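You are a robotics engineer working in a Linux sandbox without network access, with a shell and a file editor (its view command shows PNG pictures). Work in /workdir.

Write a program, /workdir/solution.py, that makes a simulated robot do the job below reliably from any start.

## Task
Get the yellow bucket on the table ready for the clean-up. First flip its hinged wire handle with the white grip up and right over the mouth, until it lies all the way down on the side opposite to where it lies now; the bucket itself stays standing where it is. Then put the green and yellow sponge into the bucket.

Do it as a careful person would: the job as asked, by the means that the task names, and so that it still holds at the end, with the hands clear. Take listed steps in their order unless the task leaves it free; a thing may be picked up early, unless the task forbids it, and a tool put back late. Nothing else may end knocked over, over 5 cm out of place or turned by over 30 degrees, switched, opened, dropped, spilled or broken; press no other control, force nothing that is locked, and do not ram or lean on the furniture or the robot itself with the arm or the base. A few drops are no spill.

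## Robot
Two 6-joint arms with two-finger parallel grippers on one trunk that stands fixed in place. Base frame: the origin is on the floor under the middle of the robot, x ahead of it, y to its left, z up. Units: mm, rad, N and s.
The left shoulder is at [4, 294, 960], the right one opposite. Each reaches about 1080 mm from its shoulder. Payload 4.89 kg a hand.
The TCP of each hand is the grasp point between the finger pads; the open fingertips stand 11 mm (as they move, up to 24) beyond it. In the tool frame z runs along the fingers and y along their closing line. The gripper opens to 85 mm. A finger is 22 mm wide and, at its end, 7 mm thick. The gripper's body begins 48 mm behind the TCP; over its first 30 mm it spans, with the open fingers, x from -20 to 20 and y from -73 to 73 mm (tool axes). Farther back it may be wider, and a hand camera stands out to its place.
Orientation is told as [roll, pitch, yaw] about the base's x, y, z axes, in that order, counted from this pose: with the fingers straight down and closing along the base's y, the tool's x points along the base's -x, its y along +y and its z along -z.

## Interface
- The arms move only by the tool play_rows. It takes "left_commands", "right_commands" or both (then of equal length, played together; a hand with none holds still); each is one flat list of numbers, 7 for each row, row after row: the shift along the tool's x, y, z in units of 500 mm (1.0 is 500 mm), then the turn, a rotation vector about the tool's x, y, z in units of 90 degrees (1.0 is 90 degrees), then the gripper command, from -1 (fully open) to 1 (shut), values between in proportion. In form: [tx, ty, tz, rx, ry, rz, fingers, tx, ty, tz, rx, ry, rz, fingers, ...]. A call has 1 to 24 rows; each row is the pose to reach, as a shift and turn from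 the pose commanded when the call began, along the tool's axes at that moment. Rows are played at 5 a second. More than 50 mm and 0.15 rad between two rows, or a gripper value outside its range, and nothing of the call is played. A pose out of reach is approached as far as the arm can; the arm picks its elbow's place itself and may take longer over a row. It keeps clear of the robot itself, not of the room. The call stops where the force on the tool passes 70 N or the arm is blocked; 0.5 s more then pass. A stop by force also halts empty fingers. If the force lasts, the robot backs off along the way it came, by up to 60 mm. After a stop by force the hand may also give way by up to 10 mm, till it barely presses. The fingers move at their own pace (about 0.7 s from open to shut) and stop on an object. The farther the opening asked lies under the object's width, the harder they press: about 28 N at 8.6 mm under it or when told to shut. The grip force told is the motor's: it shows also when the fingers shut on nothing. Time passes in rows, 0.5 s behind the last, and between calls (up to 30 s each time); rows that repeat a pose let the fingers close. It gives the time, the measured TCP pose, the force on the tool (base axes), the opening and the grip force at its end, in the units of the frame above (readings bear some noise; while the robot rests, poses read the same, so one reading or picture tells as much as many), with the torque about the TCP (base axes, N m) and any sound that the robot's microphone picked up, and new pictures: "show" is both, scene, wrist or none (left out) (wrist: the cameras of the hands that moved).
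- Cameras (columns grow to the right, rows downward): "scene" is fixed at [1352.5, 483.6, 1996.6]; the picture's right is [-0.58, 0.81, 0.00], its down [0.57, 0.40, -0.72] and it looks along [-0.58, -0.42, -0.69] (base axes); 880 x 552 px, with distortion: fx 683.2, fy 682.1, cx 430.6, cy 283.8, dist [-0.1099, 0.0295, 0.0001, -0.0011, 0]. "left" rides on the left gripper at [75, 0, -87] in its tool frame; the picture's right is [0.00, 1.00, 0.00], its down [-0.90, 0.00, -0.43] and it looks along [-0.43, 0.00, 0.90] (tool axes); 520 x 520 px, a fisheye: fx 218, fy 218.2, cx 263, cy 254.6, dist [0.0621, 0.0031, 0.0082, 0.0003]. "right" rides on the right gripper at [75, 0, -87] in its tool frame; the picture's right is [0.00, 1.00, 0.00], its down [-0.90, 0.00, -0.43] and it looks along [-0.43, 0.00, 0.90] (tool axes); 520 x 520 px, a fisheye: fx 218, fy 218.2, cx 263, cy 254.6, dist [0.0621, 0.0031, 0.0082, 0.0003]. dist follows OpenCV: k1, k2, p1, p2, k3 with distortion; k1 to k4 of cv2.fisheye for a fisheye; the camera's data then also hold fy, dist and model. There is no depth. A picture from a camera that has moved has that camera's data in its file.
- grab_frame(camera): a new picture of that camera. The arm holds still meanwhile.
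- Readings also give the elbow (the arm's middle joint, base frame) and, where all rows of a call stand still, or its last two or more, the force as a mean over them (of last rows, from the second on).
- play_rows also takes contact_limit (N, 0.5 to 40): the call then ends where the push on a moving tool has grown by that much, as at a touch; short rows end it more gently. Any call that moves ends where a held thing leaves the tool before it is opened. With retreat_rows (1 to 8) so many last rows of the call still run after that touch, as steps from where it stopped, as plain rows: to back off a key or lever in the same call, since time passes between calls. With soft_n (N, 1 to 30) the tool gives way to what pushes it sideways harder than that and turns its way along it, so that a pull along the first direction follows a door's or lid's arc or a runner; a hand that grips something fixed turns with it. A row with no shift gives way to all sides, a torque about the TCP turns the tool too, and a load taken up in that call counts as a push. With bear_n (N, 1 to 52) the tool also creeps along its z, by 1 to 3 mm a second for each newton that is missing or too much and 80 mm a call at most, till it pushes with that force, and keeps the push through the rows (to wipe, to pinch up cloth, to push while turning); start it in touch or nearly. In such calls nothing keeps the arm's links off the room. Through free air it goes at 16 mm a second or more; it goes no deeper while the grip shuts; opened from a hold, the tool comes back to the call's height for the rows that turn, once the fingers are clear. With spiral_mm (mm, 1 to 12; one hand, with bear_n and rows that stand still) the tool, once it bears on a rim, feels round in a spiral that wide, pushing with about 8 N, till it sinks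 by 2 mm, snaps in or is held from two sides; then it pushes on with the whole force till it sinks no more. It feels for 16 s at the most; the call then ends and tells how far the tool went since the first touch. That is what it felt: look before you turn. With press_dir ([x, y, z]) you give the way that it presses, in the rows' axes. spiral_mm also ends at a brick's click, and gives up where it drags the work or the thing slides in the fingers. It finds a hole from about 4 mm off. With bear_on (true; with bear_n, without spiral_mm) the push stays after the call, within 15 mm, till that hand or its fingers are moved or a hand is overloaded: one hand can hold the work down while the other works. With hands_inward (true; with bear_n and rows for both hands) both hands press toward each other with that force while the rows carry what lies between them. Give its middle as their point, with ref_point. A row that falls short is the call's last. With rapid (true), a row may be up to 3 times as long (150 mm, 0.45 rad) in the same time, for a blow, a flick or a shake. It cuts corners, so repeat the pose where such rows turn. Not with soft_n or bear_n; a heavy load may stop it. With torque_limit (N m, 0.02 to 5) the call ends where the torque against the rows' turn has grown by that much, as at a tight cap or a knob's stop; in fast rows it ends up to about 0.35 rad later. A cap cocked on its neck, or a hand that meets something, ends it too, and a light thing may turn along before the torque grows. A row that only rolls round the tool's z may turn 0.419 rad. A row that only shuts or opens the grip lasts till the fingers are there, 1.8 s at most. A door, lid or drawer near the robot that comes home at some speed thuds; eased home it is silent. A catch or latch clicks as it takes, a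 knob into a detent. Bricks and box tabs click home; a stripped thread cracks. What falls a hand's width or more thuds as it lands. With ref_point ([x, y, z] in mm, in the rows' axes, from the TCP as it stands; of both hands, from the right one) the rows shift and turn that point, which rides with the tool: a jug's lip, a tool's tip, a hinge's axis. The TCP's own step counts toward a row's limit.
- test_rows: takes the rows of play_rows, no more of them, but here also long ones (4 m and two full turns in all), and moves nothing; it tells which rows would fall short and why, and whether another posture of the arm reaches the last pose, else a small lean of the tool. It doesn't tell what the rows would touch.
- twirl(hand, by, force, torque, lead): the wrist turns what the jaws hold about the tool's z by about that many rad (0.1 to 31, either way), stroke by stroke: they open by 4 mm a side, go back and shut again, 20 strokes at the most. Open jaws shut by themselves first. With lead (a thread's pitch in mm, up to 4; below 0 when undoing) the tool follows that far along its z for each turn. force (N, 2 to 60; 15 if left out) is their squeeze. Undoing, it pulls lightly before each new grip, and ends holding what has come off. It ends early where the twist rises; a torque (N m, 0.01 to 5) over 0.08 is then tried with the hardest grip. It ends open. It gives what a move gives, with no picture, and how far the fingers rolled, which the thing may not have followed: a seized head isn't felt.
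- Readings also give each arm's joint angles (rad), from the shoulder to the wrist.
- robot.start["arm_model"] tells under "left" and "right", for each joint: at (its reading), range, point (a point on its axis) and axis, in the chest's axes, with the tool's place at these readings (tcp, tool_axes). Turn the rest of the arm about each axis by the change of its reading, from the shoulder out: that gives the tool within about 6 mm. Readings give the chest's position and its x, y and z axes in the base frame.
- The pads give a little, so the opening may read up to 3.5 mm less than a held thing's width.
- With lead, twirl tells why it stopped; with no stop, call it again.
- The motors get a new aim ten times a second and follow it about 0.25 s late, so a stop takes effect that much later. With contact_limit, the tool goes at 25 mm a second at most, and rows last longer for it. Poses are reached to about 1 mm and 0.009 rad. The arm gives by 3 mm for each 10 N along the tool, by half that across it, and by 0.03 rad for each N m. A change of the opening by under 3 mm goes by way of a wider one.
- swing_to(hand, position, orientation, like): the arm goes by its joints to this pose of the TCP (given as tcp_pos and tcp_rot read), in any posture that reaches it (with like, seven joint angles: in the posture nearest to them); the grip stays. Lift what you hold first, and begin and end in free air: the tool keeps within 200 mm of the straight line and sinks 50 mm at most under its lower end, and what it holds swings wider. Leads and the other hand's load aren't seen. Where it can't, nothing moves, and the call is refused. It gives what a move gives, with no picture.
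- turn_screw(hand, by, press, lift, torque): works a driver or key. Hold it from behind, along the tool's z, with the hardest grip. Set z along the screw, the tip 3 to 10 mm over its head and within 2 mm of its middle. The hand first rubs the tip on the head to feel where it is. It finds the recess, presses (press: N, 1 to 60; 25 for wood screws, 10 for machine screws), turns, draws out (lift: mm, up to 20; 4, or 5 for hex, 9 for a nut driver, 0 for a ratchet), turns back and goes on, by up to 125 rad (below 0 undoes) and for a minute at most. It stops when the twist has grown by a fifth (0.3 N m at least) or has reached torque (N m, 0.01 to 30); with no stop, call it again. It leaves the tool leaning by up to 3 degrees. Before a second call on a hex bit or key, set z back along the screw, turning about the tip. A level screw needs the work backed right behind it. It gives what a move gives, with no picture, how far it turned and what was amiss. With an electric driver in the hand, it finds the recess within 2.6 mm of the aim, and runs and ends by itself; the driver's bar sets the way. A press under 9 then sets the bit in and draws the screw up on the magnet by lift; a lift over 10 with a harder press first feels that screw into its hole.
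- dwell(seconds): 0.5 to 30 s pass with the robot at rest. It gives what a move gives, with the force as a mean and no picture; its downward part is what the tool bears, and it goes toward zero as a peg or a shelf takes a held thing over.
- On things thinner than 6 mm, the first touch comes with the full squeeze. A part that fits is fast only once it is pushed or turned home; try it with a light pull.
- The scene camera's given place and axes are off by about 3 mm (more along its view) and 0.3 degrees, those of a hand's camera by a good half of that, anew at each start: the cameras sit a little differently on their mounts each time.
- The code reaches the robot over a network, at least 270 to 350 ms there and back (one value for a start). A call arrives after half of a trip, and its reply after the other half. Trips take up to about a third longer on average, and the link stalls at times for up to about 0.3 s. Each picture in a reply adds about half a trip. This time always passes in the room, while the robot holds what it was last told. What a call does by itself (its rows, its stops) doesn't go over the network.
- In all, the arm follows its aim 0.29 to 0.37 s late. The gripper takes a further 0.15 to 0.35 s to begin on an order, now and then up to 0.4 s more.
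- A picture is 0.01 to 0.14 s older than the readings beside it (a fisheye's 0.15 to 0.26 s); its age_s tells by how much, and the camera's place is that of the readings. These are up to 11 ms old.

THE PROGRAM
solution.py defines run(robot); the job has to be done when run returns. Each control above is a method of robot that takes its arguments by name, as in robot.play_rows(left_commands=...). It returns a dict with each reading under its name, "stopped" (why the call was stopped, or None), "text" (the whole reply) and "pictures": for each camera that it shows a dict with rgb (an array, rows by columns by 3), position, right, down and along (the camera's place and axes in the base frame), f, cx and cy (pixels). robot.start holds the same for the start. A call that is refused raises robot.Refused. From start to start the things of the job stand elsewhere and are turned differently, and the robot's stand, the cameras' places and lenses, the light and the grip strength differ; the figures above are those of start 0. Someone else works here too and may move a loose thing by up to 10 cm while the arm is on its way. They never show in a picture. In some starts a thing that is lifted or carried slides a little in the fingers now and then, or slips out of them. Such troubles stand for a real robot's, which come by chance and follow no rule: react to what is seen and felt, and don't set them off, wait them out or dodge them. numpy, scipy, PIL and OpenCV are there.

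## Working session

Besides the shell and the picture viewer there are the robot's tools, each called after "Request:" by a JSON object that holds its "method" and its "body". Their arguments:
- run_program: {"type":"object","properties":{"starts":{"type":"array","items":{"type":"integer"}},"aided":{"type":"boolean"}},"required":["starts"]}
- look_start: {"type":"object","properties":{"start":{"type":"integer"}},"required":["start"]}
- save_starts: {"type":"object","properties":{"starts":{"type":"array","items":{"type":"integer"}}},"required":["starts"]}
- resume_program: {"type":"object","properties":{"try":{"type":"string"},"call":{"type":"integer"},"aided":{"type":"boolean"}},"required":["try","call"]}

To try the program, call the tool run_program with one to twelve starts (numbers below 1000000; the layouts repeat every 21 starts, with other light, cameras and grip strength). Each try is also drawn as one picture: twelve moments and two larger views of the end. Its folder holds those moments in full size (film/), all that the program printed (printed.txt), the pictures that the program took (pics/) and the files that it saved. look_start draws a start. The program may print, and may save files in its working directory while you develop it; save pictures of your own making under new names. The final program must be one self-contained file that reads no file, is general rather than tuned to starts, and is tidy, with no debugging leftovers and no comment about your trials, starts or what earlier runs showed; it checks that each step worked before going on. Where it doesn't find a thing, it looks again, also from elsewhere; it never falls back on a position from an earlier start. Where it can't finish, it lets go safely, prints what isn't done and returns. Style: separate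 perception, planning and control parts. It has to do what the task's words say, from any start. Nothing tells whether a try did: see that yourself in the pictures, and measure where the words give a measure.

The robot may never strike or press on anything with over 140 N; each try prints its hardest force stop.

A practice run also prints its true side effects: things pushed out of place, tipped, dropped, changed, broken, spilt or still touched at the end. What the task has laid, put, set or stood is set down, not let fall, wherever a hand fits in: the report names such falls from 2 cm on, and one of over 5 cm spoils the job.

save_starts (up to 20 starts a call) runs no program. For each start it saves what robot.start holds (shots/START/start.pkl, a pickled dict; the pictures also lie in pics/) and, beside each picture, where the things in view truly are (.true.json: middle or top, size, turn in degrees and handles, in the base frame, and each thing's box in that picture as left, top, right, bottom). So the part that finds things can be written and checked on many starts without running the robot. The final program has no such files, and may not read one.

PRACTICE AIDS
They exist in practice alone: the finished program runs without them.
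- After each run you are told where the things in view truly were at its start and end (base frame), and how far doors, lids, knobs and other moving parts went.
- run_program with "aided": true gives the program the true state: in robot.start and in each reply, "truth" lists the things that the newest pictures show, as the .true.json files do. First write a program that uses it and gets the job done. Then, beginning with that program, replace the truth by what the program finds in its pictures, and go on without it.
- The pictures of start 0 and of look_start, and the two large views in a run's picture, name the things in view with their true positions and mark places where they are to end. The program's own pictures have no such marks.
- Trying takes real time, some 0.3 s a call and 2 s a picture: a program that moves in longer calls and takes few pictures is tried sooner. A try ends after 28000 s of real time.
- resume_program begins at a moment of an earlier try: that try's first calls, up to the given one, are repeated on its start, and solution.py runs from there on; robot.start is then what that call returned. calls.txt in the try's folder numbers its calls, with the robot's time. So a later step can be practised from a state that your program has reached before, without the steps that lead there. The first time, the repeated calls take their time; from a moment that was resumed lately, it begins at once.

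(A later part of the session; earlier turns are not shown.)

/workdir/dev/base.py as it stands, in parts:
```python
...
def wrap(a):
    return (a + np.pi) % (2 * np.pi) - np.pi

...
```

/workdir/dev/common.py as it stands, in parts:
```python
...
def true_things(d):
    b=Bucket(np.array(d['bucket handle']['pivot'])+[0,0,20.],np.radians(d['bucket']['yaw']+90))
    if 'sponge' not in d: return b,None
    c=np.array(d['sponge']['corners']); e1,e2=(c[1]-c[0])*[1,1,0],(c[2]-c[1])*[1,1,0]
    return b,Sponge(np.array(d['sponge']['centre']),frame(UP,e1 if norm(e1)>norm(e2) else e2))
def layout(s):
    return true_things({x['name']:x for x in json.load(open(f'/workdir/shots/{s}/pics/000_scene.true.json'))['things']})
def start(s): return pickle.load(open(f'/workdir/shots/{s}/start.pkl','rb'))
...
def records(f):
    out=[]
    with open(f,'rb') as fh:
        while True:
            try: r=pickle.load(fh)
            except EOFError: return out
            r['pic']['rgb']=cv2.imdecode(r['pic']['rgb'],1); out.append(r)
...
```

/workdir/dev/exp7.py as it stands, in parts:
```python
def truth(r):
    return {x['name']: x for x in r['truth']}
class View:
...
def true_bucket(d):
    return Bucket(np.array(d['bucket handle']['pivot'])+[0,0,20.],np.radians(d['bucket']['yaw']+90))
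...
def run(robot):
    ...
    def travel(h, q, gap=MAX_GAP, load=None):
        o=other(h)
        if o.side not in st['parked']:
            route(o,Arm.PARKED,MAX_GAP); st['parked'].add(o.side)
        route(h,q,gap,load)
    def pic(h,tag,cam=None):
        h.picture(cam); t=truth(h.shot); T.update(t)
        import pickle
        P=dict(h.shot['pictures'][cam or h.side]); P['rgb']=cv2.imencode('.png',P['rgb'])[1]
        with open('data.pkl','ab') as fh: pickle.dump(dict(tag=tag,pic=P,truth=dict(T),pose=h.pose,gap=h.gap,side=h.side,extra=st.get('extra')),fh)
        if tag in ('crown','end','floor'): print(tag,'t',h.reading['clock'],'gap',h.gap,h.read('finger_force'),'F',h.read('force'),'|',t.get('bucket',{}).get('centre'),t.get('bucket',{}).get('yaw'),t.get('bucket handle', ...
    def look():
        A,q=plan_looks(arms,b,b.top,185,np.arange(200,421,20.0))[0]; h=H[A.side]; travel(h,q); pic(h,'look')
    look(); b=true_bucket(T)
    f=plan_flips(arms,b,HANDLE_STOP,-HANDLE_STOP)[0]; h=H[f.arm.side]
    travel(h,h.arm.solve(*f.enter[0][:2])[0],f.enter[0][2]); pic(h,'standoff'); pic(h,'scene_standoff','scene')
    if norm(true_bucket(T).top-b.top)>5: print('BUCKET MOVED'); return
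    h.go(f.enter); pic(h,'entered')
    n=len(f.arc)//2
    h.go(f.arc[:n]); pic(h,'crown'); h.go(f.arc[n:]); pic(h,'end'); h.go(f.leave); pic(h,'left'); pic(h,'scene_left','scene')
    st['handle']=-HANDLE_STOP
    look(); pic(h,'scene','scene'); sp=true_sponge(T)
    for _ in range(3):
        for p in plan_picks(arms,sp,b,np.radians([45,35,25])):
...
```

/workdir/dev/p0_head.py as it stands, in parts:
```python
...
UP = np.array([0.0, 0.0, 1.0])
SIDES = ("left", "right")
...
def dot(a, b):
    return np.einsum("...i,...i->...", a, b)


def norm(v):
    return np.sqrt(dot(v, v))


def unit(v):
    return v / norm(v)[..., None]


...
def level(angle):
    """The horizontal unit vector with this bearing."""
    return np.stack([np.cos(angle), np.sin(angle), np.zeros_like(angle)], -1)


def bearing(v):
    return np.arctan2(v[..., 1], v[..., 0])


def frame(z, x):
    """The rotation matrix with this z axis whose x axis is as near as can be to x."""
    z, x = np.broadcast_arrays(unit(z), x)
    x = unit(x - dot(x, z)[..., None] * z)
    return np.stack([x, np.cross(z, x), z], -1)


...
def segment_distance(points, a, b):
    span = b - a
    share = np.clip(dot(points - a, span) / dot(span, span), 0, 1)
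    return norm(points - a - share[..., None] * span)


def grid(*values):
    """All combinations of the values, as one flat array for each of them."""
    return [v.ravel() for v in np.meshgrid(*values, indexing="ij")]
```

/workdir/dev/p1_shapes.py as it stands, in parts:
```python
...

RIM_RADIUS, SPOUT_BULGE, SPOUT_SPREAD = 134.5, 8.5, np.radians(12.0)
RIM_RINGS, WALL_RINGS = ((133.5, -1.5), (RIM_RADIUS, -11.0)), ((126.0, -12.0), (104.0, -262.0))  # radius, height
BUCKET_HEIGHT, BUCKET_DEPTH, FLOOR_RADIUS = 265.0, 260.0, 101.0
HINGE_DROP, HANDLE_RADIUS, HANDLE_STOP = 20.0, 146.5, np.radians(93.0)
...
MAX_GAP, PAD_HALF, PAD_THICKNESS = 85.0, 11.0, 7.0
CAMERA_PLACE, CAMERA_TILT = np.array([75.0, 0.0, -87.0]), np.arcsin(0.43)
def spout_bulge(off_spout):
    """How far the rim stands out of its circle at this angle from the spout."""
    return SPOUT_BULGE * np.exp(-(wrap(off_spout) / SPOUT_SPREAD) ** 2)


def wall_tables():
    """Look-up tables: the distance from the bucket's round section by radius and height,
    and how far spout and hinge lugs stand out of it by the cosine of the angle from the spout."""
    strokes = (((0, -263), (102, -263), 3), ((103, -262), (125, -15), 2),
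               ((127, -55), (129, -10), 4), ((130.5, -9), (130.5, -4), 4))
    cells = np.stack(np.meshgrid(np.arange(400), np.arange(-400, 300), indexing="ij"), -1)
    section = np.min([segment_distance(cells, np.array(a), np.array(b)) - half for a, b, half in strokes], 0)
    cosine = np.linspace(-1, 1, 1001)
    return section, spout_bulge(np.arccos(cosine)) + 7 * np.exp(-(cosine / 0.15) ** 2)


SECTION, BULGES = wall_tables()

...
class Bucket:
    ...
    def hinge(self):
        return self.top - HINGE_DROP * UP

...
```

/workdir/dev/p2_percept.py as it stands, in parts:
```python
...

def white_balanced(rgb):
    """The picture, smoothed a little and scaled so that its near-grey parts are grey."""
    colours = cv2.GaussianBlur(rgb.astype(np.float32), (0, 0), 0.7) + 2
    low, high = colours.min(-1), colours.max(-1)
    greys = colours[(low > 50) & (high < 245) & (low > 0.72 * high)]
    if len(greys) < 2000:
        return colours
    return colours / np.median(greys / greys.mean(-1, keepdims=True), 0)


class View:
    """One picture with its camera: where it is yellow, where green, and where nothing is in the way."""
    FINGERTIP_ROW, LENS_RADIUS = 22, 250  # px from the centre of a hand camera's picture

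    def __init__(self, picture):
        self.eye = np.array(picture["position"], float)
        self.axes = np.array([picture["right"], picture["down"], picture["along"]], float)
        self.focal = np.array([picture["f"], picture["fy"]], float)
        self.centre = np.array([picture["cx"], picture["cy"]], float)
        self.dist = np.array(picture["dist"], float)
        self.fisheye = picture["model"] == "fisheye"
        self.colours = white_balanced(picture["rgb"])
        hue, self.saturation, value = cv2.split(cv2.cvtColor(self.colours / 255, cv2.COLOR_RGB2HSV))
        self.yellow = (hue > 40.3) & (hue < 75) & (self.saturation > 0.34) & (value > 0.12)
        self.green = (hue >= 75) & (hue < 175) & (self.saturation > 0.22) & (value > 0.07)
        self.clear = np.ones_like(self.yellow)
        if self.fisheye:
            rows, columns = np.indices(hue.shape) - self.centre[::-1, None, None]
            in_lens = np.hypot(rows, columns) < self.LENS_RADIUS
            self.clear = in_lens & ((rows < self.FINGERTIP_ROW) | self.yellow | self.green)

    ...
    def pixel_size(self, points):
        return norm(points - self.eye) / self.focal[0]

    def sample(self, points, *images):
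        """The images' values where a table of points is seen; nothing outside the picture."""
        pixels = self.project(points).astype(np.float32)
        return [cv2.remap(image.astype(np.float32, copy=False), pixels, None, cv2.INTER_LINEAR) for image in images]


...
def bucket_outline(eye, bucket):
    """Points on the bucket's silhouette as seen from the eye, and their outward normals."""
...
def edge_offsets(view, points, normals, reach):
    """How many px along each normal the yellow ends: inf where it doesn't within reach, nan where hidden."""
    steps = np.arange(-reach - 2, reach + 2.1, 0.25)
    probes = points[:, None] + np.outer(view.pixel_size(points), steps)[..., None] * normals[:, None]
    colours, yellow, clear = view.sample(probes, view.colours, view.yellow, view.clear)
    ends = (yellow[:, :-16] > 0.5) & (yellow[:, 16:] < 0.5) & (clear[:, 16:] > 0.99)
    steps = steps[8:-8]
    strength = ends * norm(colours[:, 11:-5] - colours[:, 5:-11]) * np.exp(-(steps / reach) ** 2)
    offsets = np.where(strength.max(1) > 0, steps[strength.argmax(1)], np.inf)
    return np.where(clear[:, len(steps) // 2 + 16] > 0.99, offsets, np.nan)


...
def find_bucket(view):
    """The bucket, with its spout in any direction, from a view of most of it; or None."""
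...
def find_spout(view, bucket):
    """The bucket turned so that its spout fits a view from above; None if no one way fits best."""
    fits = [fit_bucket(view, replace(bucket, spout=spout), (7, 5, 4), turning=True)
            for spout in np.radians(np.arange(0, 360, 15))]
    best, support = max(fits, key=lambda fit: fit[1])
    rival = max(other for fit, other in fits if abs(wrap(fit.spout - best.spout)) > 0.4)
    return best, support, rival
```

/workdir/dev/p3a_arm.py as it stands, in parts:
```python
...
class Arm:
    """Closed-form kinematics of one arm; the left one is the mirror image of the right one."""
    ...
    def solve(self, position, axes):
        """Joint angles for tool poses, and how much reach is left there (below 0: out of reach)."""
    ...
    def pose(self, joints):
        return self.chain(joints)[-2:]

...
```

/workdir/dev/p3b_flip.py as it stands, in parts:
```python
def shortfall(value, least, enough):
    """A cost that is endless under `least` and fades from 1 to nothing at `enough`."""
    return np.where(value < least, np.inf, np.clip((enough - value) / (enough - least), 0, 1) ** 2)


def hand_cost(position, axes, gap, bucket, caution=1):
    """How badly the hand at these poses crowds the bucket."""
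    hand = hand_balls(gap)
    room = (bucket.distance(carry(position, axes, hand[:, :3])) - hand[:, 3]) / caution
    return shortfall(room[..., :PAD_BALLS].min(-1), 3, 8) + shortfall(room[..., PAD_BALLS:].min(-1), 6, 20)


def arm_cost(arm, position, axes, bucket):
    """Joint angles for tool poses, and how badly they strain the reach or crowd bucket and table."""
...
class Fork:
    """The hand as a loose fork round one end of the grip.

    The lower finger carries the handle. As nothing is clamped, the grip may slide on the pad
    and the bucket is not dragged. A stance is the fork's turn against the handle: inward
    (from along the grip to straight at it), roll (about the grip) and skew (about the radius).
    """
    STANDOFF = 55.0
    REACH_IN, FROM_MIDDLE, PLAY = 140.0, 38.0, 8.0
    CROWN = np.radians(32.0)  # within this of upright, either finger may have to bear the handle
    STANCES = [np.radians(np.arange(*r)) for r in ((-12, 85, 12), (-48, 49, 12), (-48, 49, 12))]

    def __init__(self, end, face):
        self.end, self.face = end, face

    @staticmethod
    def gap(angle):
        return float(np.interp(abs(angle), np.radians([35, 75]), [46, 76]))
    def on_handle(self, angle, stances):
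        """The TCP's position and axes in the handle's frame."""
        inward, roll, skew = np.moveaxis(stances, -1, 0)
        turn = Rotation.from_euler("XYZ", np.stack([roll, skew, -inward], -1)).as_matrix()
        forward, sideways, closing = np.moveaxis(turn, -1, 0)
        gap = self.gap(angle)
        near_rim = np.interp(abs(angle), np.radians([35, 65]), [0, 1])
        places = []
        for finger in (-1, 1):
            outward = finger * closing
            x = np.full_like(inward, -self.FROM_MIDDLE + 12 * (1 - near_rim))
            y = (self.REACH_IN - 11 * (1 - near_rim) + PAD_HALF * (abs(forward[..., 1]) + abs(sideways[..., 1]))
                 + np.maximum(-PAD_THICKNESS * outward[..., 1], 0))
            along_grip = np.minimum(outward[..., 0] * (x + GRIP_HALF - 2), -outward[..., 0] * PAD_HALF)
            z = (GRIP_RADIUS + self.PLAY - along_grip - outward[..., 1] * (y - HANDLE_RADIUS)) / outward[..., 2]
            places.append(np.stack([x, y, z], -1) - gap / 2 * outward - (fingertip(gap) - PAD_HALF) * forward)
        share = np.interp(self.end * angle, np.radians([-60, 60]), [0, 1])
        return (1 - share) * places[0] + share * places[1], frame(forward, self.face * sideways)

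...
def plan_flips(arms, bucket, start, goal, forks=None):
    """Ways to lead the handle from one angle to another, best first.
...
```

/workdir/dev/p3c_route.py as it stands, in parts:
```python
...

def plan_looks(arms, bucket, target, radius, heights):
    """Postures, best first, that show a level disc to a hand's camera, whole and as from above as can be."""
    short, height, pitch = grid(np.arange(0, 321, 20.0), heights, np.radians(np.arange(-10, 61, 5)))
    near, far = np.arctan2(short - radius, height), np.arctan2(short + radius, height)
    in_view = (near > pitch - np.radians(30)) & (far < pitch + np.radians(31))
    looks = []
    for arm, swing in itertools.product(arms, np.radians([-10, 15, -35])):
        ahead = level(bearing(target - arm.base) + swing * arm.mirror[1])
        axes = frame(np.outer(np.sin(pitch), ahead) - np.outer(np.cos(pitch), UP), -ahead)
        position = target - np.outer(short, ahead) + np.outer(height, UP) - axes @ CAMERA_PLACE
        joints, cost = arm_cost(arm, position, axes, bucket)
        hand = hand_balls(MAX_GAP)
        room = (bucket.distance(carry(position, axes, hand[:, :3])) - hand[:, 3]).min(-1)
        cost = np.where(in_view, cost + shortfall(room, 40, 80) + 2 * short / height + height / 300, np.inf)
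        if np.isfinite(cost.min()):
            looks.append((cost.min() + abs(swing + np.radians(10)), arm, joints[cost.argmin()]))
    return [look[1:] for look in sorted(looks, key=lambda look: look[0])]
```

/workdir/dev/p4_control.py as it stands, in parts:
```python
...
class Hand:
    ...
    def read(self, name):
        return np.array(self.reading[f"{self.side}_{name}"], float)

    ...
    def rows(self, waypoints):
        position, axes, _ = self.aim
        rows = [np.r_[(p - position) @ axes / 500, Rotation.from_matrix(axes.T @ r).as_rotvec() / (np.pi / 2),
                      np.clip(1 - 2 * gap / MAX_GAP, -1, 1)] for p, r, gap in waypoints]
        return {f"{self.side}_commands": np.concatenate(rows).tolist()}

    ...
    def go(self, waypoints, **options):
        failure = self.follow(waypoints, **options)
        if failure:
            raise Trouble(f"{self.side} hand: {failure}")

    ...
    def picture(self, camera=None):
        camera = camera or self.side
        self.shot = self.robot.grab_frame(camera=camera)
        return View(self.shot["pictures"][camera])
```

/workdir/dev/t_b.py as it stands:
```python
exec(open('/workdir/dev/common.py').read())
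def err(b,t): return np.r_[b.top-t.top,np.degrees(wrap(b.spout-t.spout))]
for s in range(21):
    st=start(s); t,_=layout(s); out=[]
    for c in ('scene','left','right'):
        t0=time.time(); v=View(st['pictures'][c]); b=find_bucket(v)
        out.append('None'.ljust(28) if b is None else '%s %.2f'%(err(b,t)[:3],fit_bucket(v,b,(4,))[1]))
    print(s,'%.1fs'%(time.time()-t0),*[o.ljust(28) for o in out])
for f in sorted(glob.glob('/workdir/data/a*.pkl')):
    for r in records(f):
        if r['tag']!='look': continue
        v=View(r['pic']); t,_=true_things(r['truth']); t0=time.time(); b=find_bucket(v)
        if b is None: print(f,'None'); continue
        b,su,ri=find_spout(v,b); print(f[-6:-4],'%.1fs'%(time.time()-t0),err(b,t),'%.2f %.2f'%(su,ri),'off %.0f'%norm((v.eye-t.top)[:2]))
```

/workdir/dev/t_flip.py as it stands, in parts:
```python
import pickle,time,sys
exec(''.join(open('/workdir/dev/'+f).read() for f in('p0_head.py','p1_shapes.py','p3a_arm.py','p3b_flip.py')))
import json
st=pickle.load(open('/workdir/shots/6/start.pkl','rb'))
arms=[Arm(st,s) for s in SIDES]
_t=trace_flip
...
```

View /tmp/v.png

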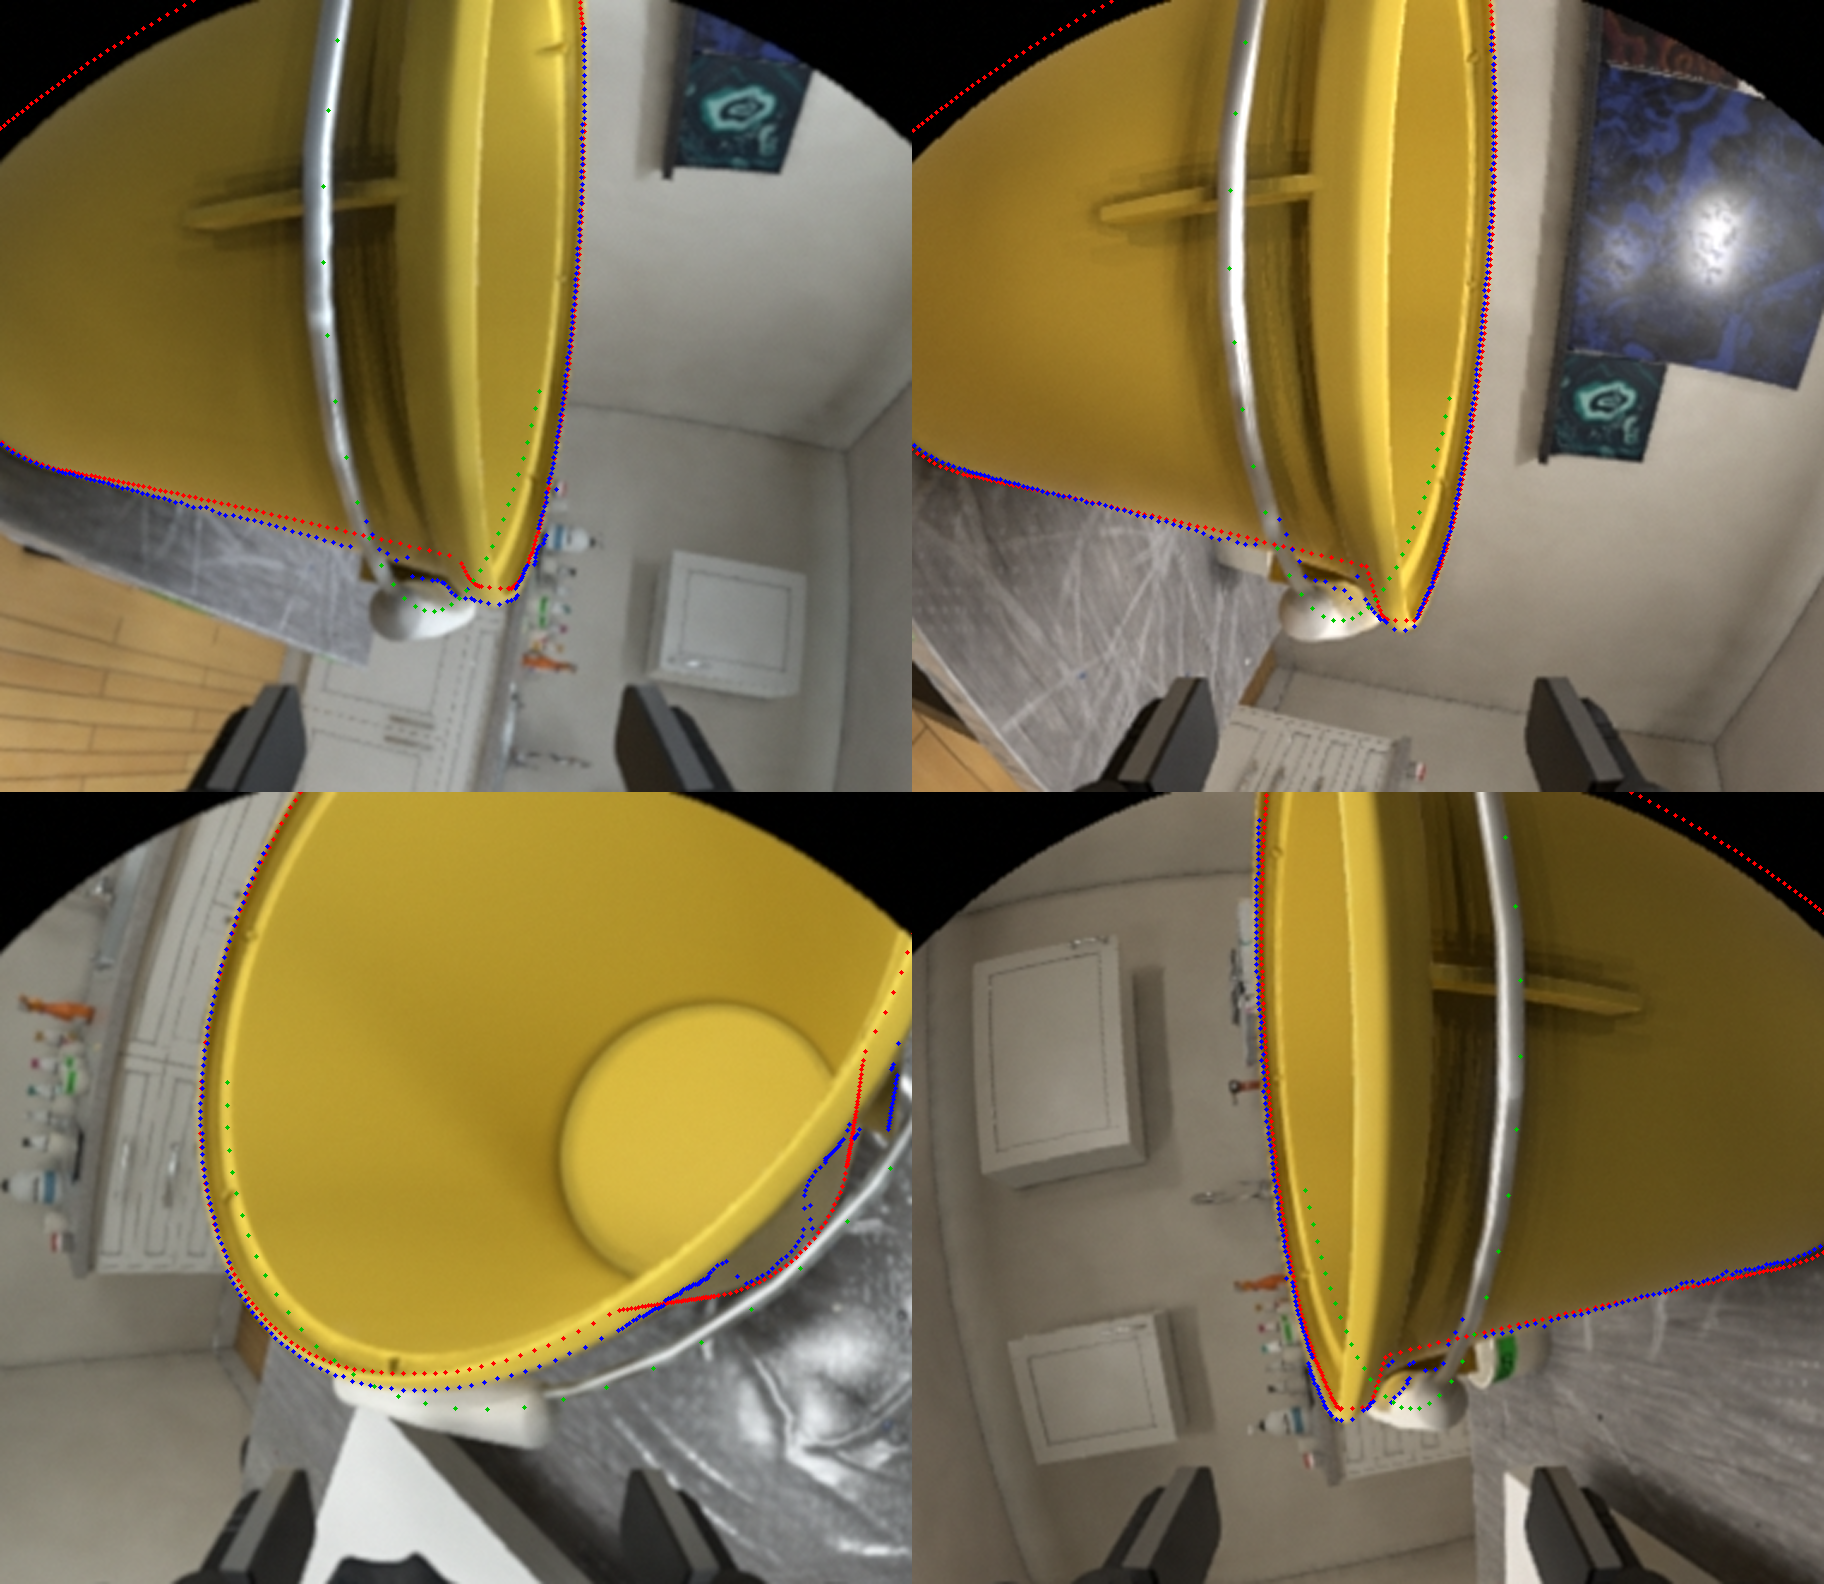

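```bash
cd /workdir; python3 - <<'E'
p='/workdir/dev/p2_percept.py'; s=open(p).read()
s=s.replace("""    colours, yellow, clear = view.sample(probes, view.colours, view.yellow, view.clear)
""","""    tint, yellow, clear = view.sample(probes, view.tint, view.yellow, view.clear)
""").replace("ends * norm(colours[:, 11:-5] - colours[:, 5:-11])","ends * (tint[:, 5:-11] - tint[:, 11:-5])")
s=s.replace("""        self.clear = np.ones_like""","""        self.tint = self.colours @ np.float32(TINT)
        self.clear = np.ones_like""")
s=s.replace("def white_balanced","TINT=[0,1,-1]\ndef white_balanced")
open(p,'w').write(s)
E
cat > /tmp/fs.py <<'E'
exec(open('/workdir/dev/common.py').read())
D=[]
for f in sorted(glob.glob('/workdir/data/a*.pkl')):
    R=records(f); seen=set()
    for r in R:
        k=(r['tag'],r['truth']['bucket handle']['now'])
        if r['tag'] in('look','standoff','left','crown','out') and k not in seen:
            seen.add(k); r['pic']['rgb']=r['pic']['rgb']; v=View(r['pic']); del v.colours,v.saturation; D.append((r['tag'],v,true_things(r['truth'])[0]))
def setp(x):
    global RIM_RINGS,WALL_RINGS,SPOUT_BULGE,SPOUT_SPREAD
    RIM_RINGS=((x[0],x[1]),(x[2],x[3])); WALL_RINGS=((x[4],-12),(x[5],-262)); SPOUT_BULGE=x[6]; SPOUT_SPREAD=np.radians(x[7])
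x=np.array([137,-1.5,138,-11,127,104,8.5,12.]); 
for it in range(4):
    setp(x); rows=[];res=[];PH=[]
    for tag,v,b in D:
        P,N=bucket_outline(v.eye,b); o=edge_offsets(v,P,N,6); g=np.isfinite(o); P,N,o=P[g],N[g],o[g]*v.pixel_size(P[g])
        d=P-b.top; z=d[:,2]; ph=wrap(bearing(d)-b.spout); nr=dot(N,level(bearing(d))); nz=N[:,2]
        rim=z>-11.9; t=np.clip((z-x[1])/(x[3]-x[1]),0,1); w=np.clip((z+12)/-250,0,1); e=np.exp(-(ph/SPOUT_SPREAD)**2)
        J=np.c_[rim*(1-t)*nr,rim*(1-t)*nz,rim*t*nr,rim*t*nz,~rim*(1-w)*nr,~rim*w*nr,rim*e*nr,rim*nr*e*x[6]*2*(ph/SPOUT_SPREAD)**2/x[7]]
        ok=rim|(z<-60); rows.append(J[ok]); res.append(o[ok]); k=rim&(nr>0.6)&(tag in('look','out')); PH.append(np.c_[ph[k],o[k]/nr[k]+(x[0]+spout_bulge(ph[k]))])
    J=np.vstack(rows); r=np.concatenate(res); s=np.zeros(8)
    for _ in range(8):
        W=J.T/(1+((r-J@s)/2.5)**2); s=np.linalg.solve(W@J+2*np.eye(8),W@r)
    x=x+s; x[3]=max(x[3],-11.5); print(x,np.median(abs(r)))
PH=np.vstack(PH)
for a in range(-180,180,6):
    k=abs(np.degrees(PH[:,0])-a)<3; print(a,'%.1f'%np.median(PH[k,1]),end=' | ')
E
python3 /tmp/fs.py
```

```text
[137.6  -0.6 139.8  -9.6 131.4 103.1   9.1  15. ] 1.4623904759772282
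[137.3  -0.3 140.2  -8.3 131.9 103.    9.2  15.6] 1.099226731518458
[137.1  -0.2 140.3  -7.2 132.  103.    9.2  15.8] 1.0833123382683303
[136.7  -0.1 140.3  -6.1 132.  102.9   9.2  15.8] 1.0756872619961693
-180 136.9 | -174 137.1 | -168 137.1 | -162 137.5 | -156 137.5 | -150 137.5 | -144 137.5 | -138 137.6 | -132 137.6 | -126 137.9 | -120 137.6 | -114 137.1 | -108 137.5 | -102 137.4 | -96 137.5 | -90 138.2 | -84 137.4 | -78 137.1 | -72 137.1 | -66 137.1 | -60 137.1 | -54 136.8 | -48 136.4 | -42 136.4 | -36 136.7 | -30 137.3 | -24 138.1 | -18 139.5 | -12 141.8 | -6 145.1 | 0 146.9 | 6 145.1 | 12 142.2 | 18 139.7 | 24 138.2 | 30 137.8 | 36 137.4 | 42 137.5 | 48 137.1 | 54 137.1 | 60 137.1 | 66 136.4 | 72 136.4 | 78 136.3 | 84 136.7 | 90 138.2 | 96 136.9 | 102 136.0 | 108 136.1 | 114 136.5 | 120 136.5 | 126 136.4 | 132 136.4 | 138 136.4 | 144 136.7 | 150 136.7 | 156 136.7 | 162 136.7 | 168 136.7 | 174 136.7 | 
```

```bash
cd /workdir; python3 - <<'E'
p='/workdir/dev/p1_shapes.py'; s=open(p).read()
s=s.replace("134.5, 8.5, np.radians(12.0)","140.0, 9.2, np.radians(15.5)")
s=s.replace("((133.5, -1.5), (RIM_RADIUS, -11.0)), ((126.0, -12.0), (104.0, -262.0))","((137.0, 0.0), (RIM_RADIUS, -8.0)), ((132.0, -12.0), (103.0, -262.0))")
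old=s[s.index("def wall_tables"):s.index("SECTION, BULGES")]
new='''def wall_tables():
    """Look-up tables: the distance from the bucket's round section by radius and height,
    and how far spout and hinge lugs stand out of it by the cosine of the angle from the spout."""
    strokes = (((0, -263), (101, -263), 3), ((102, -262), (129, -12), 3),
               ((129, -52), (133, -10), 4), ((131, -5), (135, -7), 5))
    cells = np.stack(np.meshgrid(np.arange(400), np.arange(-400, 300), indexing="ij"), -1)
    section = np.min([segment_distance(cells, np.array(a), np.array(b)) - half for a, b, half in strokes], 0)
    cosine = np.linspace(-1, 1, 1001)
    return section, spout_bulge(np.arccos(cosine)) + 6 * np.exp(-(cosine / 0.15) ** 2)


'''
s=s.replace(old,new); open(p,'w').write(s)
p='/workdir/dev/p3b_flip.py'; s=open(p).read()
s=s.replace("    REACH_IN, FROM_MIDDLE, PLAY = 140.0, 38.0, 8.0\n","""    PLAY = 8.0
    # Where the bearing pad lies by the handle's angle: its middle along the grip, and its inner edge
    # from the hinge. It has to pass outside spout and rim; over the mouth it can go deeper.
    ANGLES, ALONG, OUT = np.radians([-65, -35, 35, 65]), (-39, -26, -26, -38), (147.5, 131, 131, 145)
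""")
s=s.replace("""        near_rim = np.interp(abs(angle), np.radians([35, 65]), [0, 1])
""","""        x = np.full_like(inward, np.interp(angle, self.ANGLES, self.ALONG))
""").replace("""            x = np.full_like(inward, -self.FROM_MIDDLE + 12 * (1 - near_rim))
""","").replace("(self.REACH_IN - 11 * (1 - near_rim) + PAD_HALF","(np.interp(angle, self.ANGLES, self.OUT) + PAD_HALF")
open(p,'w').write(s)
E
python3 dev/t_flip.py; python3 dev/t_b.py | tail -52 | awk 'NR%3==1'
```

```text
0 2.6s [2, 2] r 1 -1 reach 128 free 25 clear 8.6 dq 0.09 [ 24 -12 -24] [24  0  0] [24  0 12]
1 2.1s [1, 7] l -1 -1 reach 63 free 44 clear 8.6 dq 0.09 [24 12 12] [24  0  0] [ 24 -12 -12]
2 2.9s [3, 4, 5] l -1 -1 reach 37 free 60 clear 9.5 dq 0.14 [24  0 12] [ 24   0 -12] [-12  24 -12]
3 2.6s [1, 5] l -1 -1 reach 93 free 43 clear 8.6 dq 0.10 [24 12 12] [24  0  0] [ 24   0 -12]
4 2.4s [1, 3, 221] l 1 -1 reach 143 free 41 clear 8.6 dq 0.09 [ 24 -12 -12] [24  0  0] [24 12 12]
5 2.4s [1, 3, 4] l -1 -1 reach 72 free 48 clear 8.5 dq 0.10 [24 12 12] [24  0  0] [ 12   0 -12]
6 2.5s [1, 2, 4] l 1 -1 reach 204 free 26 clear 8.6 dq 0.09 [ 24 -12 -12] [24  0  0] [24 12 12]
7 2.4s [2, 3] r 1 -1 reach 57 free 23 clear 8.5 dq 0.11 [ 12   0 -24] [ 12   0 -12] [24  0 12]
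8 2.4s [3, 6, 7] r -1 -1 reach 52 free 22 clear 8.6 dq 0.14 [  0 -12  48] [24  0  0] [ 24 -12 -12]
9 2.1s [8, 885] l -1 -1 reach 9 free 106 clear 7.5 dq 0.16 [-12 -24  12] [12  0 12] [ 12   0 -12]
10 2.1s [3, 227] l -1 -1 reach 35 free 113 clear 7.5 dq 0.15 [-12 -24  12] [12  0 12] [ 12   0 -12]
11 2.2s [1, 5] r 1 -1 reach 63 free 30 clear 8.6 dq 0.09 [ 24 -12 -12] [24  0  0] [24 12 12]
12 2.5s [1, 2, 11] r -1 -1 reach 195 free 31 clear 9.5 dq 0.08 [24  0 12] [24  0  0] [ 24 -24 -12]
13 2.4s [1, 2, 441] r -1 -1 reach 170 free 46 clear 7.5 dq 0.08 [12  0 12] [12  0 12] [ 12   0 -12]
14 2.1s [229, 444] r 1 -1 reach 12 free 26 clear 10.5 dq 0.12 [ 24   0 -12] [24  0 12] [ 0 24 48]
15 2.2s [3] r 1 -1 reach 30 free 101 clear 7.5 dq 0.10 [-12  12 -24] [ 12   0 -12] [12  0 12]
16 2.4s [1, 10, 226] l 1 -1 reach 61 free 51 clear 8.6 dq 0.09 [ 24 -12 -12] [24  0  0] [24 12 12]
17 2.5s [1, 2, 873] l 1 -1 reach 129 free 29 clear 9.5 dq 0.09 [ 24   0 -12] [24  0  0] [24 24 12]
18 2.6s [2, 3] r 1 -1 reach 46 free 21 clear 8.6 dq 0.09 [ 24 -24 -12] [24  0  0] [24  0 12]
19 2.2s [2, 3] r -1 -1 reach 50 free 23 clear 9.0 dq 0.11 [24  0 12] [ 12   0 -12] [ 12   0 -24]
20 2.2s [10, 223] r -1 -1 reach 5 free 25 clear 9.4 dq 0.23 [24  0 12] [ 12   0 -12] [-12   0 -36]
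22 0.7s [-5.1 -1.3 -0.8  2.6] 0.90 0.81 off 203
23 0.6s [-1.5 -2.7 -2.5  0.1] 0.91 0.80 off 179
24 0.7s [ 0.6 -2.2  4.1  2.2] 0.93 0.79 off 177
25 0.6s [-1.4 -2.6  0.1  2.8] 0.91 0.80 off 179
27 0.8s [0.6 0.1 1.6 0.7] 0.95 0.84 off 119
28 0.6s [-0.5  0.3  0.6 -0.4] 0.95 0.80 off 181
29 0.6s [-1.4  0.5 -0.7  0.6] 0.91 0.79 off 163
30 0.6s [ 4.1 -0.7 -2.4 -0.2] 0.80 0.75 off 199
31 0.6s [ 1.7 -1.1 -0.3  0.6] 0.92 0.79 off 181
32 0.9s [ 2.4  1.1 -1.7 -2.2] 0.85 0.78 off 222
33 0.7s [ 0.5 -1.7  0.3  0.2] 0.96 0.84 off 142
34 0.7s [-1.  -1.3  0.2  0.1] 0.93 0.79 off 161
35 0.9s [ 0.3 -3.1 -1.4 -0. ] 0.89 0.87 off 204
37 0.7s [ 0.2 -1.3  0.1  1.5] 0.89 0.85 off 200
38 0.8s [ 1.3  0.3 -0.5  2.1] 0.90 0.79 off 179
39 0.7s [-0.5  1.9 -2.3 -3.2] 0.83 0.73 off 202
40 0.6s [-4.7 -0.5 -2.1  1.7] 0.93 0.83 off 185
41 0.7s [-3.7  0.  -1.6 -0.2] 0.94 0.86 off 204
```

```bash
cd /workdir; python3 - <<'E'
p='/workdir/dev/p3c_route.py'; s=open(p).read()
old=s[s.index("def plan_looks"):]
new='''def plan_looks(arms, bucket, target, radius, direction, rolls=(-1.5, -0.75, 0.0, 0.75, 1.5)):
    """For each arm that has one, best first, a posture that shows a ball to the hand's camera.

    The fingers point at the ball, which keeps them out of its picture, from as near to `direction` as can be.
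    """
    tilt, azimuth, distance, roll = grid(np.radians([1, 7, 14, 22, 30, 40, 52, 64, 76]),
                                         np.radians(np.arange(0, 360, 20)), np.array([2.0, 2.3, 2.8]), rolls)
    looks = []
    for arm in arms:
        ahead = bearing(target - arm.base)
        outward = np.sin(tilt)[:, None] * level(ahead + azimuth) + np.outer(np.cos(tilt), UP)
        axes = frame(-outward, np.cross(outward, level(ahead + np.pi / 2)))
        axes = axes @ Rotation.from_rotvec(np.outer(roll, UP)).as_matrix()
        position = target + (distance * radius)[:, None] * outward - axes @ CAMERA_PLACE
        joints, cost = arm_cost(arm, position, axes, bucket)
        cost += hand_cost(position, axes, MAX_GAP, bucket, 6) + shortfall(position[:, 2] - bucket.table_z, 170, 200)
        cost += 6 * norm(outward - unit(direction)) + distance + 0.1 * abs(roll)
        if np.isfinite(cost.min()):
            looks.append((cost.min(), arm, joints[cost.argmin()]))
    return [look[1:] for look in sorted(looks, key=lambda look: look[0])]


'''
s=s.replace(old,new); open(p,'w').write(s)
s=open('/workdir/dev/exp7.py').read()
s=s.replace("class View:\n    def __init__(self, p): pass\n","")
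i=s.index("    def look():")
s=s[:i]+'''    for roll in (1.57,-1.57):
        A,q=plan_looks(arms if roll>0 else [A],b,b.top,160,UP,(roll,))[0]; h=H[A.side]; travel(h,q)
        for k in range(2):
            pic(h,'look'); v=View(h.shot['pictures'][h.side]); e,su,ri=find_spout(v,find_bucket(v))
            print(A.side,(v.eye-b.top),'err',e.top-b.top,np.degrees(wrap(e.spout-b.spout)).round(1),round(su,2),round(ri,2))
    f=plan_flips(arms,b,HANDLE_STOP,-HANDLE_STOP)[0]; h=H[f.arm.side]
    travel(h,h.arm.solve(*f.enter[0][:2])[0],f.enter[0][2]); pic(h,'standoff')
    h.go(f.enter); out=[]
    for k in range(0,len(f.arc),3):
        h.go(f.arc[k:k+3]); h.picture('scene'); t=truth(h.shot); 
        if 'bucket handle' in t:
            e=true_bucket(t); out.append('%.0f:%s'%(t['bucket handle']['now'],','.join('%.0f'%x for x in ((e.top-b.top)@level(b.spout),(e.top-b.top)@level(b.spout+np.pi/2),np.degrees(wrap(e.spout-b.spout))))))
    h.go(f.leave); print(*out)
'''
open('/workdir/dev/exp8.py','w').write(s)
E
cat > dev/build.sh <<'E'
cd /workdir/dev; cat p0_head.py p1_shapes.py p2_percept.py p3a_arm.py p3b_flip.py p3c_route.py p3d_sponge.py p4_control.py "$@" > ../solution.py
E
sh dev/build.sh exp8.py; cat > /tmp/v.py <<'E'
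exec(open('/workdir/dev/common.py').read())
st=start(6); arms=[Arm(st,s) for s in SIDES]
for s in (0,6,11,15,17):
    b,_=layout(s)
    for r in (1.57,-1.57):
        t=time.time(); L=plan_looks(arms,b,b.top,160,UP,(r,)); A,q=L[0]; p,R=A.pose(q); print(s,A.side,q,p+R@CAMERA_PLACE-b.top,'%.2f'%(time.time()-t))
E
python3 /tmp/v.py
```

```text
0 right [0.1 0.4 0.9 1.7 1.6 1.4] [-119.9   -0.1  296.7] 0.01
0 right [ 0.4  0.5  0.8  1.7  1.7 -1.6] [-119.9   -0.1  296.7] 0.01
6 right [0.2 0.6 0.5 1.2 1.5 1.3] [-34.3 -18.5 317.6] 0.02
6 right [ 0.4  0.6  0.5  1.2  1.6 -1.7] [-34.3 -18.5 317.6] 0.02
11 right [-0.   0.7  0.6  1.8  1.4  1.3] [-154.   -43.5  277.1] 0.02
11 right [ 0.2  0.7  0.6  1.8  1.5 -1.6] [-154.   -43.5  277.1] 0.02
15 right [-0.1  0.7  0.5  1.8  1.4  1.3] [-157.3  -29.3  277.1] 0.01
15 right [ 0.1  0.7  0.5  1.8  1.5 -1.6] [-157.3  -29.3  277.1] 0.01
17 left [ 0.4  0.6  0.6  1.6  1.5 -1.6] [-107.4   53.3  296.7] 0.01
17 left [0.2 0.6 0.6 1.6 1.5 1.3] [-107.4   53.3  296.7] 0.02
```

Request:
{"method": "run_program", "body": {"starts": [29,30,22,40,41,35,36,42], "aided": true}}

```text
start 29: the program ran to its end; ended at 66 s after 42 calls; force stops 0; side effects: none; picture: runs/017_start29/film.png
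truly, at the start (base frame, mm): bucket handle middle [898.0, -67.0, 1018.0], turned to 93.0 degrees (shut 93.0, open -93.0); sponge middle [471.0, 190.0, 796.0]; bucket middle [860.0, -194.0, 912.0], turned 163.0 degrees
truly, at the end (base frame, mm): bucket handle middle [820.0, -331.0, 1018.0], turned to -93.0 degrees (shut 93.0, open -93.0); sponge middle [471.0, 190.0, 796.0]; bucket middle [863.0, -205.0, 912.0], turned 161.0 degrees
truly, parts that move: bucket handle turns from 93 (shut) to -93 (open) degrees: 93 at the start, -93 to 93 on the way, -93 at the end
right [-120.9    8.8  297.1] err [-0.2  1.1  0.2] -1.4 0.95 0.8
right [-121.     8.8  297.1] err [-0.2  1.1  0.5] -1.8 0.95 0.8
right [-120.5    7.5  297. ] err [-0.8 -1.9  0.6] -0.9 0.96 0.81
right [-120.5    7.4  297. ] err [-0.9 -1.9  0.5] -0.2 0.96 0.81
87:0,0,0 74:1,1,0 63:4,3,-1 51:7,5,-2 39:9,7,-2 27:9,7,-2 15:9,7,-2 3:9,7,-2 -20:9,7,-2 -32:9,7,-2 -45:9,7,-2 -58:9,7,-2 -71:10,6,-2 -83:10,6,-2 -93:10,6,-2

start 30: the program ran to its end; ended at 79 s after 44 calls; force stops 0; side effects: none; picture: runs/017_start30/film.png
truly, at the start (base frame, mm): bucket handle middle [1031.0, -46.0, 1018.0], turned to 93.0 degrees (shut 93.0, open -93.0); sponge middle [578.0, 87.0, 796.0]; bucket middle [931.0, -134.0, 912.0], turned 131.0 degrees
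truly, at the end (base frame, mm): bucket handle middle [1036.0, -89.0, 1018.0], turned to 93.0 degrees (shut 93.0, open -93.0); sponge middle [578.0, 87.0, 796.0]; bucket middle [925.0, -161.0, 912.0], turned 123.0 degrees
truly, parts that move: bucket handle turns from 93 (shut) to -93 (open) degrees: 93 at the start, 66.4 to 93 on the way, 93 at the end
right [-126.7  -97.   277.7] err [ 2.1  0.8 -3.5] 0.8 0.93 0.81
right [-126.7  -96.9  277.8] err [ 2.2  0.8 -3.5] 0.9 0.93 0.81
right [-125.7  -98.7  278.4] err [ 2.9  3.2 -1.4] 0.4 0.95 0.82
right [-125.7  -98.7  278.3] err [ 3.   3.1 -1.3] 0.6 0.95 0.82
85:0,0,0 75:3,2,0 66:10,4,-1 93:19,8,-1 93:19,8,-1 93:19,8,-1 93:19,8,-1 93:19,8,-1 93:19,8,-1 93:19,8,-1 93:19,8,-1 93:19,8,-1 93:19,8,-1 93:21,11,-4 93:22,16,-8

start 22: the program ran to its end; ended at 75 s after 43 calls; force stops 0; side effects: none; picture: runs/017_start22/film.png
truly, at the start (base frame, mm): bucket handle middle [972.0, -8.0, 1018.0], turned to 93.0 degrees (shut 93.0, open -93.0); sponge middle [667.0, 148.0, 796.0]; bucket middle [902.0, -121.0, 912.0], turned 148.0 degrees
truly, at the end (base frame, mm): bucket handle middle [830.0, -234.0, 1018.0], turned to -93.0 degrees (shut 93.0, open -93.0); sponge middle [667.0, 148.0, 796.0]; bucket middle [902.0, -123.0, 912.0], turned 147.0 degrees
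truly, parts that move: bucket handle turns from 93 (shut) to -93 (open) degrees: 93 at the start, -93 to 93 on the way, -93 at the end
right [-116.4  -38.6  298.5] err [-4.8  2.4  0.6] 1.3 0.92 0.79
right [-116.4  -38.7  298.4] err [-5.   2.6  0.8] 1.5 0.92 0.79
right [-114.   -39.4  297.3] err [-0.3 -2.1  2.5] 0.6 0.95 0.8
right [-114.1  -39.4  297.3] err [-0.4 -2.1  2.3] 1.0 0.94 0.81
85:0,0,0 72:0,0,0 60:1,1,-1 48:2,1,-1 35:2,1,-1 24:2,1,-1 12:2,1,-1 -0:2,1,-1 -23:2,1,-1 -36:2,1,-1 -48:2,1,-1 -60:2,1,-1 -72:2,1,-1 -85:2,1,-1 -93:2,1,-1

start 40: the program ran to its end; ended at 67 s after 42 calls; force stops 0; side effects: none; picture: runs/017_start40/film.png
truly, at the start (base frame, mm): bucket handle middle [710.0, 25.0, 1018.0], turned to 93.0 degrees (shut 93.0, open -93.0); sponge middle [342.0, 241.0, 796.0]; bucket middle [829.0, -33.0, 912.0], turned -116.0 degrees
truly, at the end (base frame, mm): bucket handle middle [951.0, -92.0, 1018.0], turned to -93.0 degrees (shut 93.0, open -93.0); sponge middle [342.0, 241.0, 796.0]; bucket middle [832.0, -32.0, 912.0], turned -117.0 degrees; cup of red pearl paint middle [1145.0, -161.0, 816.0], turned -165.0 degrees
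truly, parts that move: bucket handle turns from 93 (shut) to -93 (open) degrees: 93 at the start, -93 to 93 on the way, -93 at the end
right [-108.6  -52.9  296.7] err [-2.8  3.4  0.5] 0.7 0.96 0.83
right [-108.8  -52.8  296.8] err [-2.8  3.4  0.8] 2.3 0.96 0.83
right [-108.9  -54.4  296.1] err [ 0.1 -4.5  0.5] -0.5 0.96 0.83
right [-108.9  -54.3  296.1] err [ 0.1 -4.4  0.4] 0.8 0.96 0.83
84:0,0,0 73:1,0,0 61:2,1,0 48:3,1,-1 36:3,1,-1 24:3,1,-1 11:3,1,-1 -1:3,1,-1 -23:3,1,-1 -34:3,1,-1 -48:3,1,-1 -60:3,1,-1 -73:3,1,-1 -86:2,2,-1 -93:2,2,-1

start 41: the program ran to its end; ended at 67 s after 40 calls; force stops 0; side effects: none; picture: runs/017_start41/film.png
truly, at the start (base frame, mm): bucket handle middle [780.0, -52.0, 1018.0], turned to 93.0 degrees (shut 93.0, open -93.0); sponge middle [605.0, 175.0, 796.0]; bucket middle [905.0, -96.0, 912.0], turned -109.0 degrees
truly, at the end (base frame, mm): bucket handle middle [1026.0, -143.0, 1018.0], turned to -93.0 degrees (shut 93.0, open -93.0); sponge middle [605.0, 175.0, 796.0]; bucket middle [903.0, -95.0, 912.0], turned -111.0 degrees; cup of red pearl paint middle [1201.0, -217.0, 816.0], turned -165.0 degrees
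truly, parts that move: bucket handle turns from 93 (shut) to -93 (open) degrees: 93 at the start, -93 to 93 on the way, -93 at the end
right [-114.5  -42.3  298.6] err [-0.8  1.8  0.5] 0.8 0.97 0.85
right [-114.6  -42.2  298.6] err [-0.9  1.9  0.8] 0.9 0.97 0.85
right [-113.5  -44.1  298.1] err [-2.5 -3.5 -0.2] 0.9 0.98 0.84
right [-113.6  -44.   298.1] err [-2.4 -3.5 -0.2] -0.0 0.98 0.84
84:0,0,0 72:0,0,0 60:2,2,0 48:2,2,-1 35:2,2,-1 23:2,2,-1 11:2,2,-1 -2:2,2,-1 -23:2,2,-1 -36:2,2,-1 -49:2,2,-1 -60:2,2,-1 -75:1,3,0 -88:2,3,0

start 35: the program ran to its end; ended at 72 s after 41 calls; force stops 0; side effects: none; picture: runs/017_start35/film.png
truly, at the start (base frame, mm): bucket handle middle [845.0, -315.0, 1018.0], turned to 93.0 degrees (shut 93.0, open -93.0); sponge middle [552.0, 173.0, 796.0]; bucket middle [938.0, -221.0, 912.0], turned -45.0 degrees
truly, at the end (base frame, mm): bucket handle middle [1034.0, -129.0, 1018.0], turned to -93.0 degrees (shut 93.0, open -93.0); sponge middle [552.0, 173.0, 796.0]; bucket middle [940.0, -223.0, 912.0], turned -45.0 degrees; upturned small cup middle [1254.0, 25.0, 810.0], turned 25.0 degrees; cup of red pearl paint middle [1298.0, -219.0, 816.0], turned -165.0 degrees; bamboo swirl stick middle [832.0, 196.0, 782.0], turned -42.0 degrees
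truly, parts that move: bucket handle turns from 93 (shut) to -93 (open) degrees: 93 at the start, -93 to 93 on the way, -93 at the end
right [-118.6  -31.   296.1] err [ 0.3 -0.8 -1.4] 1.8 0.94 0.82
right [-118.7  -31.   296.2] err [ 0.5 -0.8 -1.1] 1.9 0.94 0.82
right [-117.5  -27.4  297.4] err [ 2.5 -2.5  0.1] 0.9 0.96 0.84
right [-117.5  -27.4  297.4] err [ 2.4 -2.6  0. ] 1.0 0.95 0.84
84:0,0,0 72:0,0,0 60:1,-1,0 48:1,-1,0 36:1,-1,0 24:1,-1,0 10:1,-1,0 -2:1,-1,0 -24:1,-1,0 -36:1,-1,0 -52:0,-1,0 -64:0,-3,0 -93:0,-3,0 -93:0,-3,0

start 36: the program ran to its end; ended at 72 s after 43 calls; force stops 0; side effects: none; picture: runs/017_start36/film.png
truly, at the start (base frame, mm): bucket handle middle [1099.0, -349.0, 1018.0], turned to 93.0 degrees (shut 93.0, open -93.0); sponge middle [448.0, 104.0, 796.0]; bucket middle [1025.0, -240.0, 912.0], turned 34.0 degrees
truly, at the end (base frame, mm): bucket handle middle [954.0, -108.0, 1018.0], turned to -93.0 degrees (shut 93.0, open -93.0); sponge middle [448.0, 104.0, 796.0]; bucket middle [1033.0, -215.0, 912.0], turned 36.0 degrees; bamboo swirl stick middle [790.0, 73.0, 782.0], turned -42.0 degrees
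truly, parts that move: bucket handle turns from 93 (shut) to -93 (open) degrees: 93 at the start, -93 to 93 on the way, -93 at the end
right [-158.3  -30.4  278.3] err [-1.4  0.5 -0. ] -0.4 0.95 0.79
right [-158.4  -30.3  278.3] err [-1.4  0.6  0.1] -0.6 0.95 0.79
right [-157.   -30.6  277.7] err [ 0.5 -2.5  1.5] 0.2 0.94 0.79
right [-157.   -30.6  277.8] err [ 0.5 -2.1  1.5] 0.3 0.94 0.79
86:1,-1,1 74:1,-2,1 64:9,-4,1 55:16,-6,1 46:25,-8,1 35:27,-8,0 23:29,-7,0 11:29,-7,0 -2:29,-7,0 -26:29,-7,0 -40:30,-8,0 -53:32,-7,1 -67:32,-6,1 -77:26,-8,1 -93:16,-21,2

start 42: the program ran to its end; ended at 72 s after 43 calls; force stops 0; side effects: none; picture: runs/017_start42/film.png
truly, at the start (base frame, mm): bucket handle middle [930.0, -232.0, 1018.0], turned to 93.0 degrees (shut 93.0, open -93.0); sponge middle [500.0, 244.0, 796.0]; bucket middle [838.0, -136.0, 912.0], turned 44.0 degrees
truly, at the end (base frame, mm): bucket handle middle [743.0, -38.0, 1018.0], turned to -93.0 degrees (shut 93.0, open -93.0); sponge middle [500.0, 244.0, 796.0]; bucket middle [837.0, -131.0, 912.0], turned 45.0 degrees; bamboo swirl stick middle [775.0, 159.0, 782.0], turned -42.0 degrees
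truly, parts that move: bucket handle turns from 93 (shut) to -93 (open) degrees: 93 at the start, -93 to 93 on the way, -93 at the end
right [-121.4    2.7  296.8] err [-5.1  1.6 -1.6] -2.0 0.98 0.8
right [-121.4    2.8  296.8] err [-5.   1.6 -1.8] -2.2 0.97 0.8
right [-121.2   -1.   296.4] err [ 2.4 -1.6  1.6] -0.9 0.98 0.81
right [-121.2   -1.   296.4] err [ 2.3 -1.6  1.6] -1.0 0.98 0.8
85:0,0,0 73:1,-1,0 61:2,-2,1 49:4,-3,1 36:4,-3,1 25:4,-3,1 13:4,-3,1 0:4,-3,1 -22:4,-3,1 -34:4,-3,1 -47:4,-3,1 -59:4,-3,1 -72:4,-3,1 -84:4,-3,1 -93:4,-3,1
```

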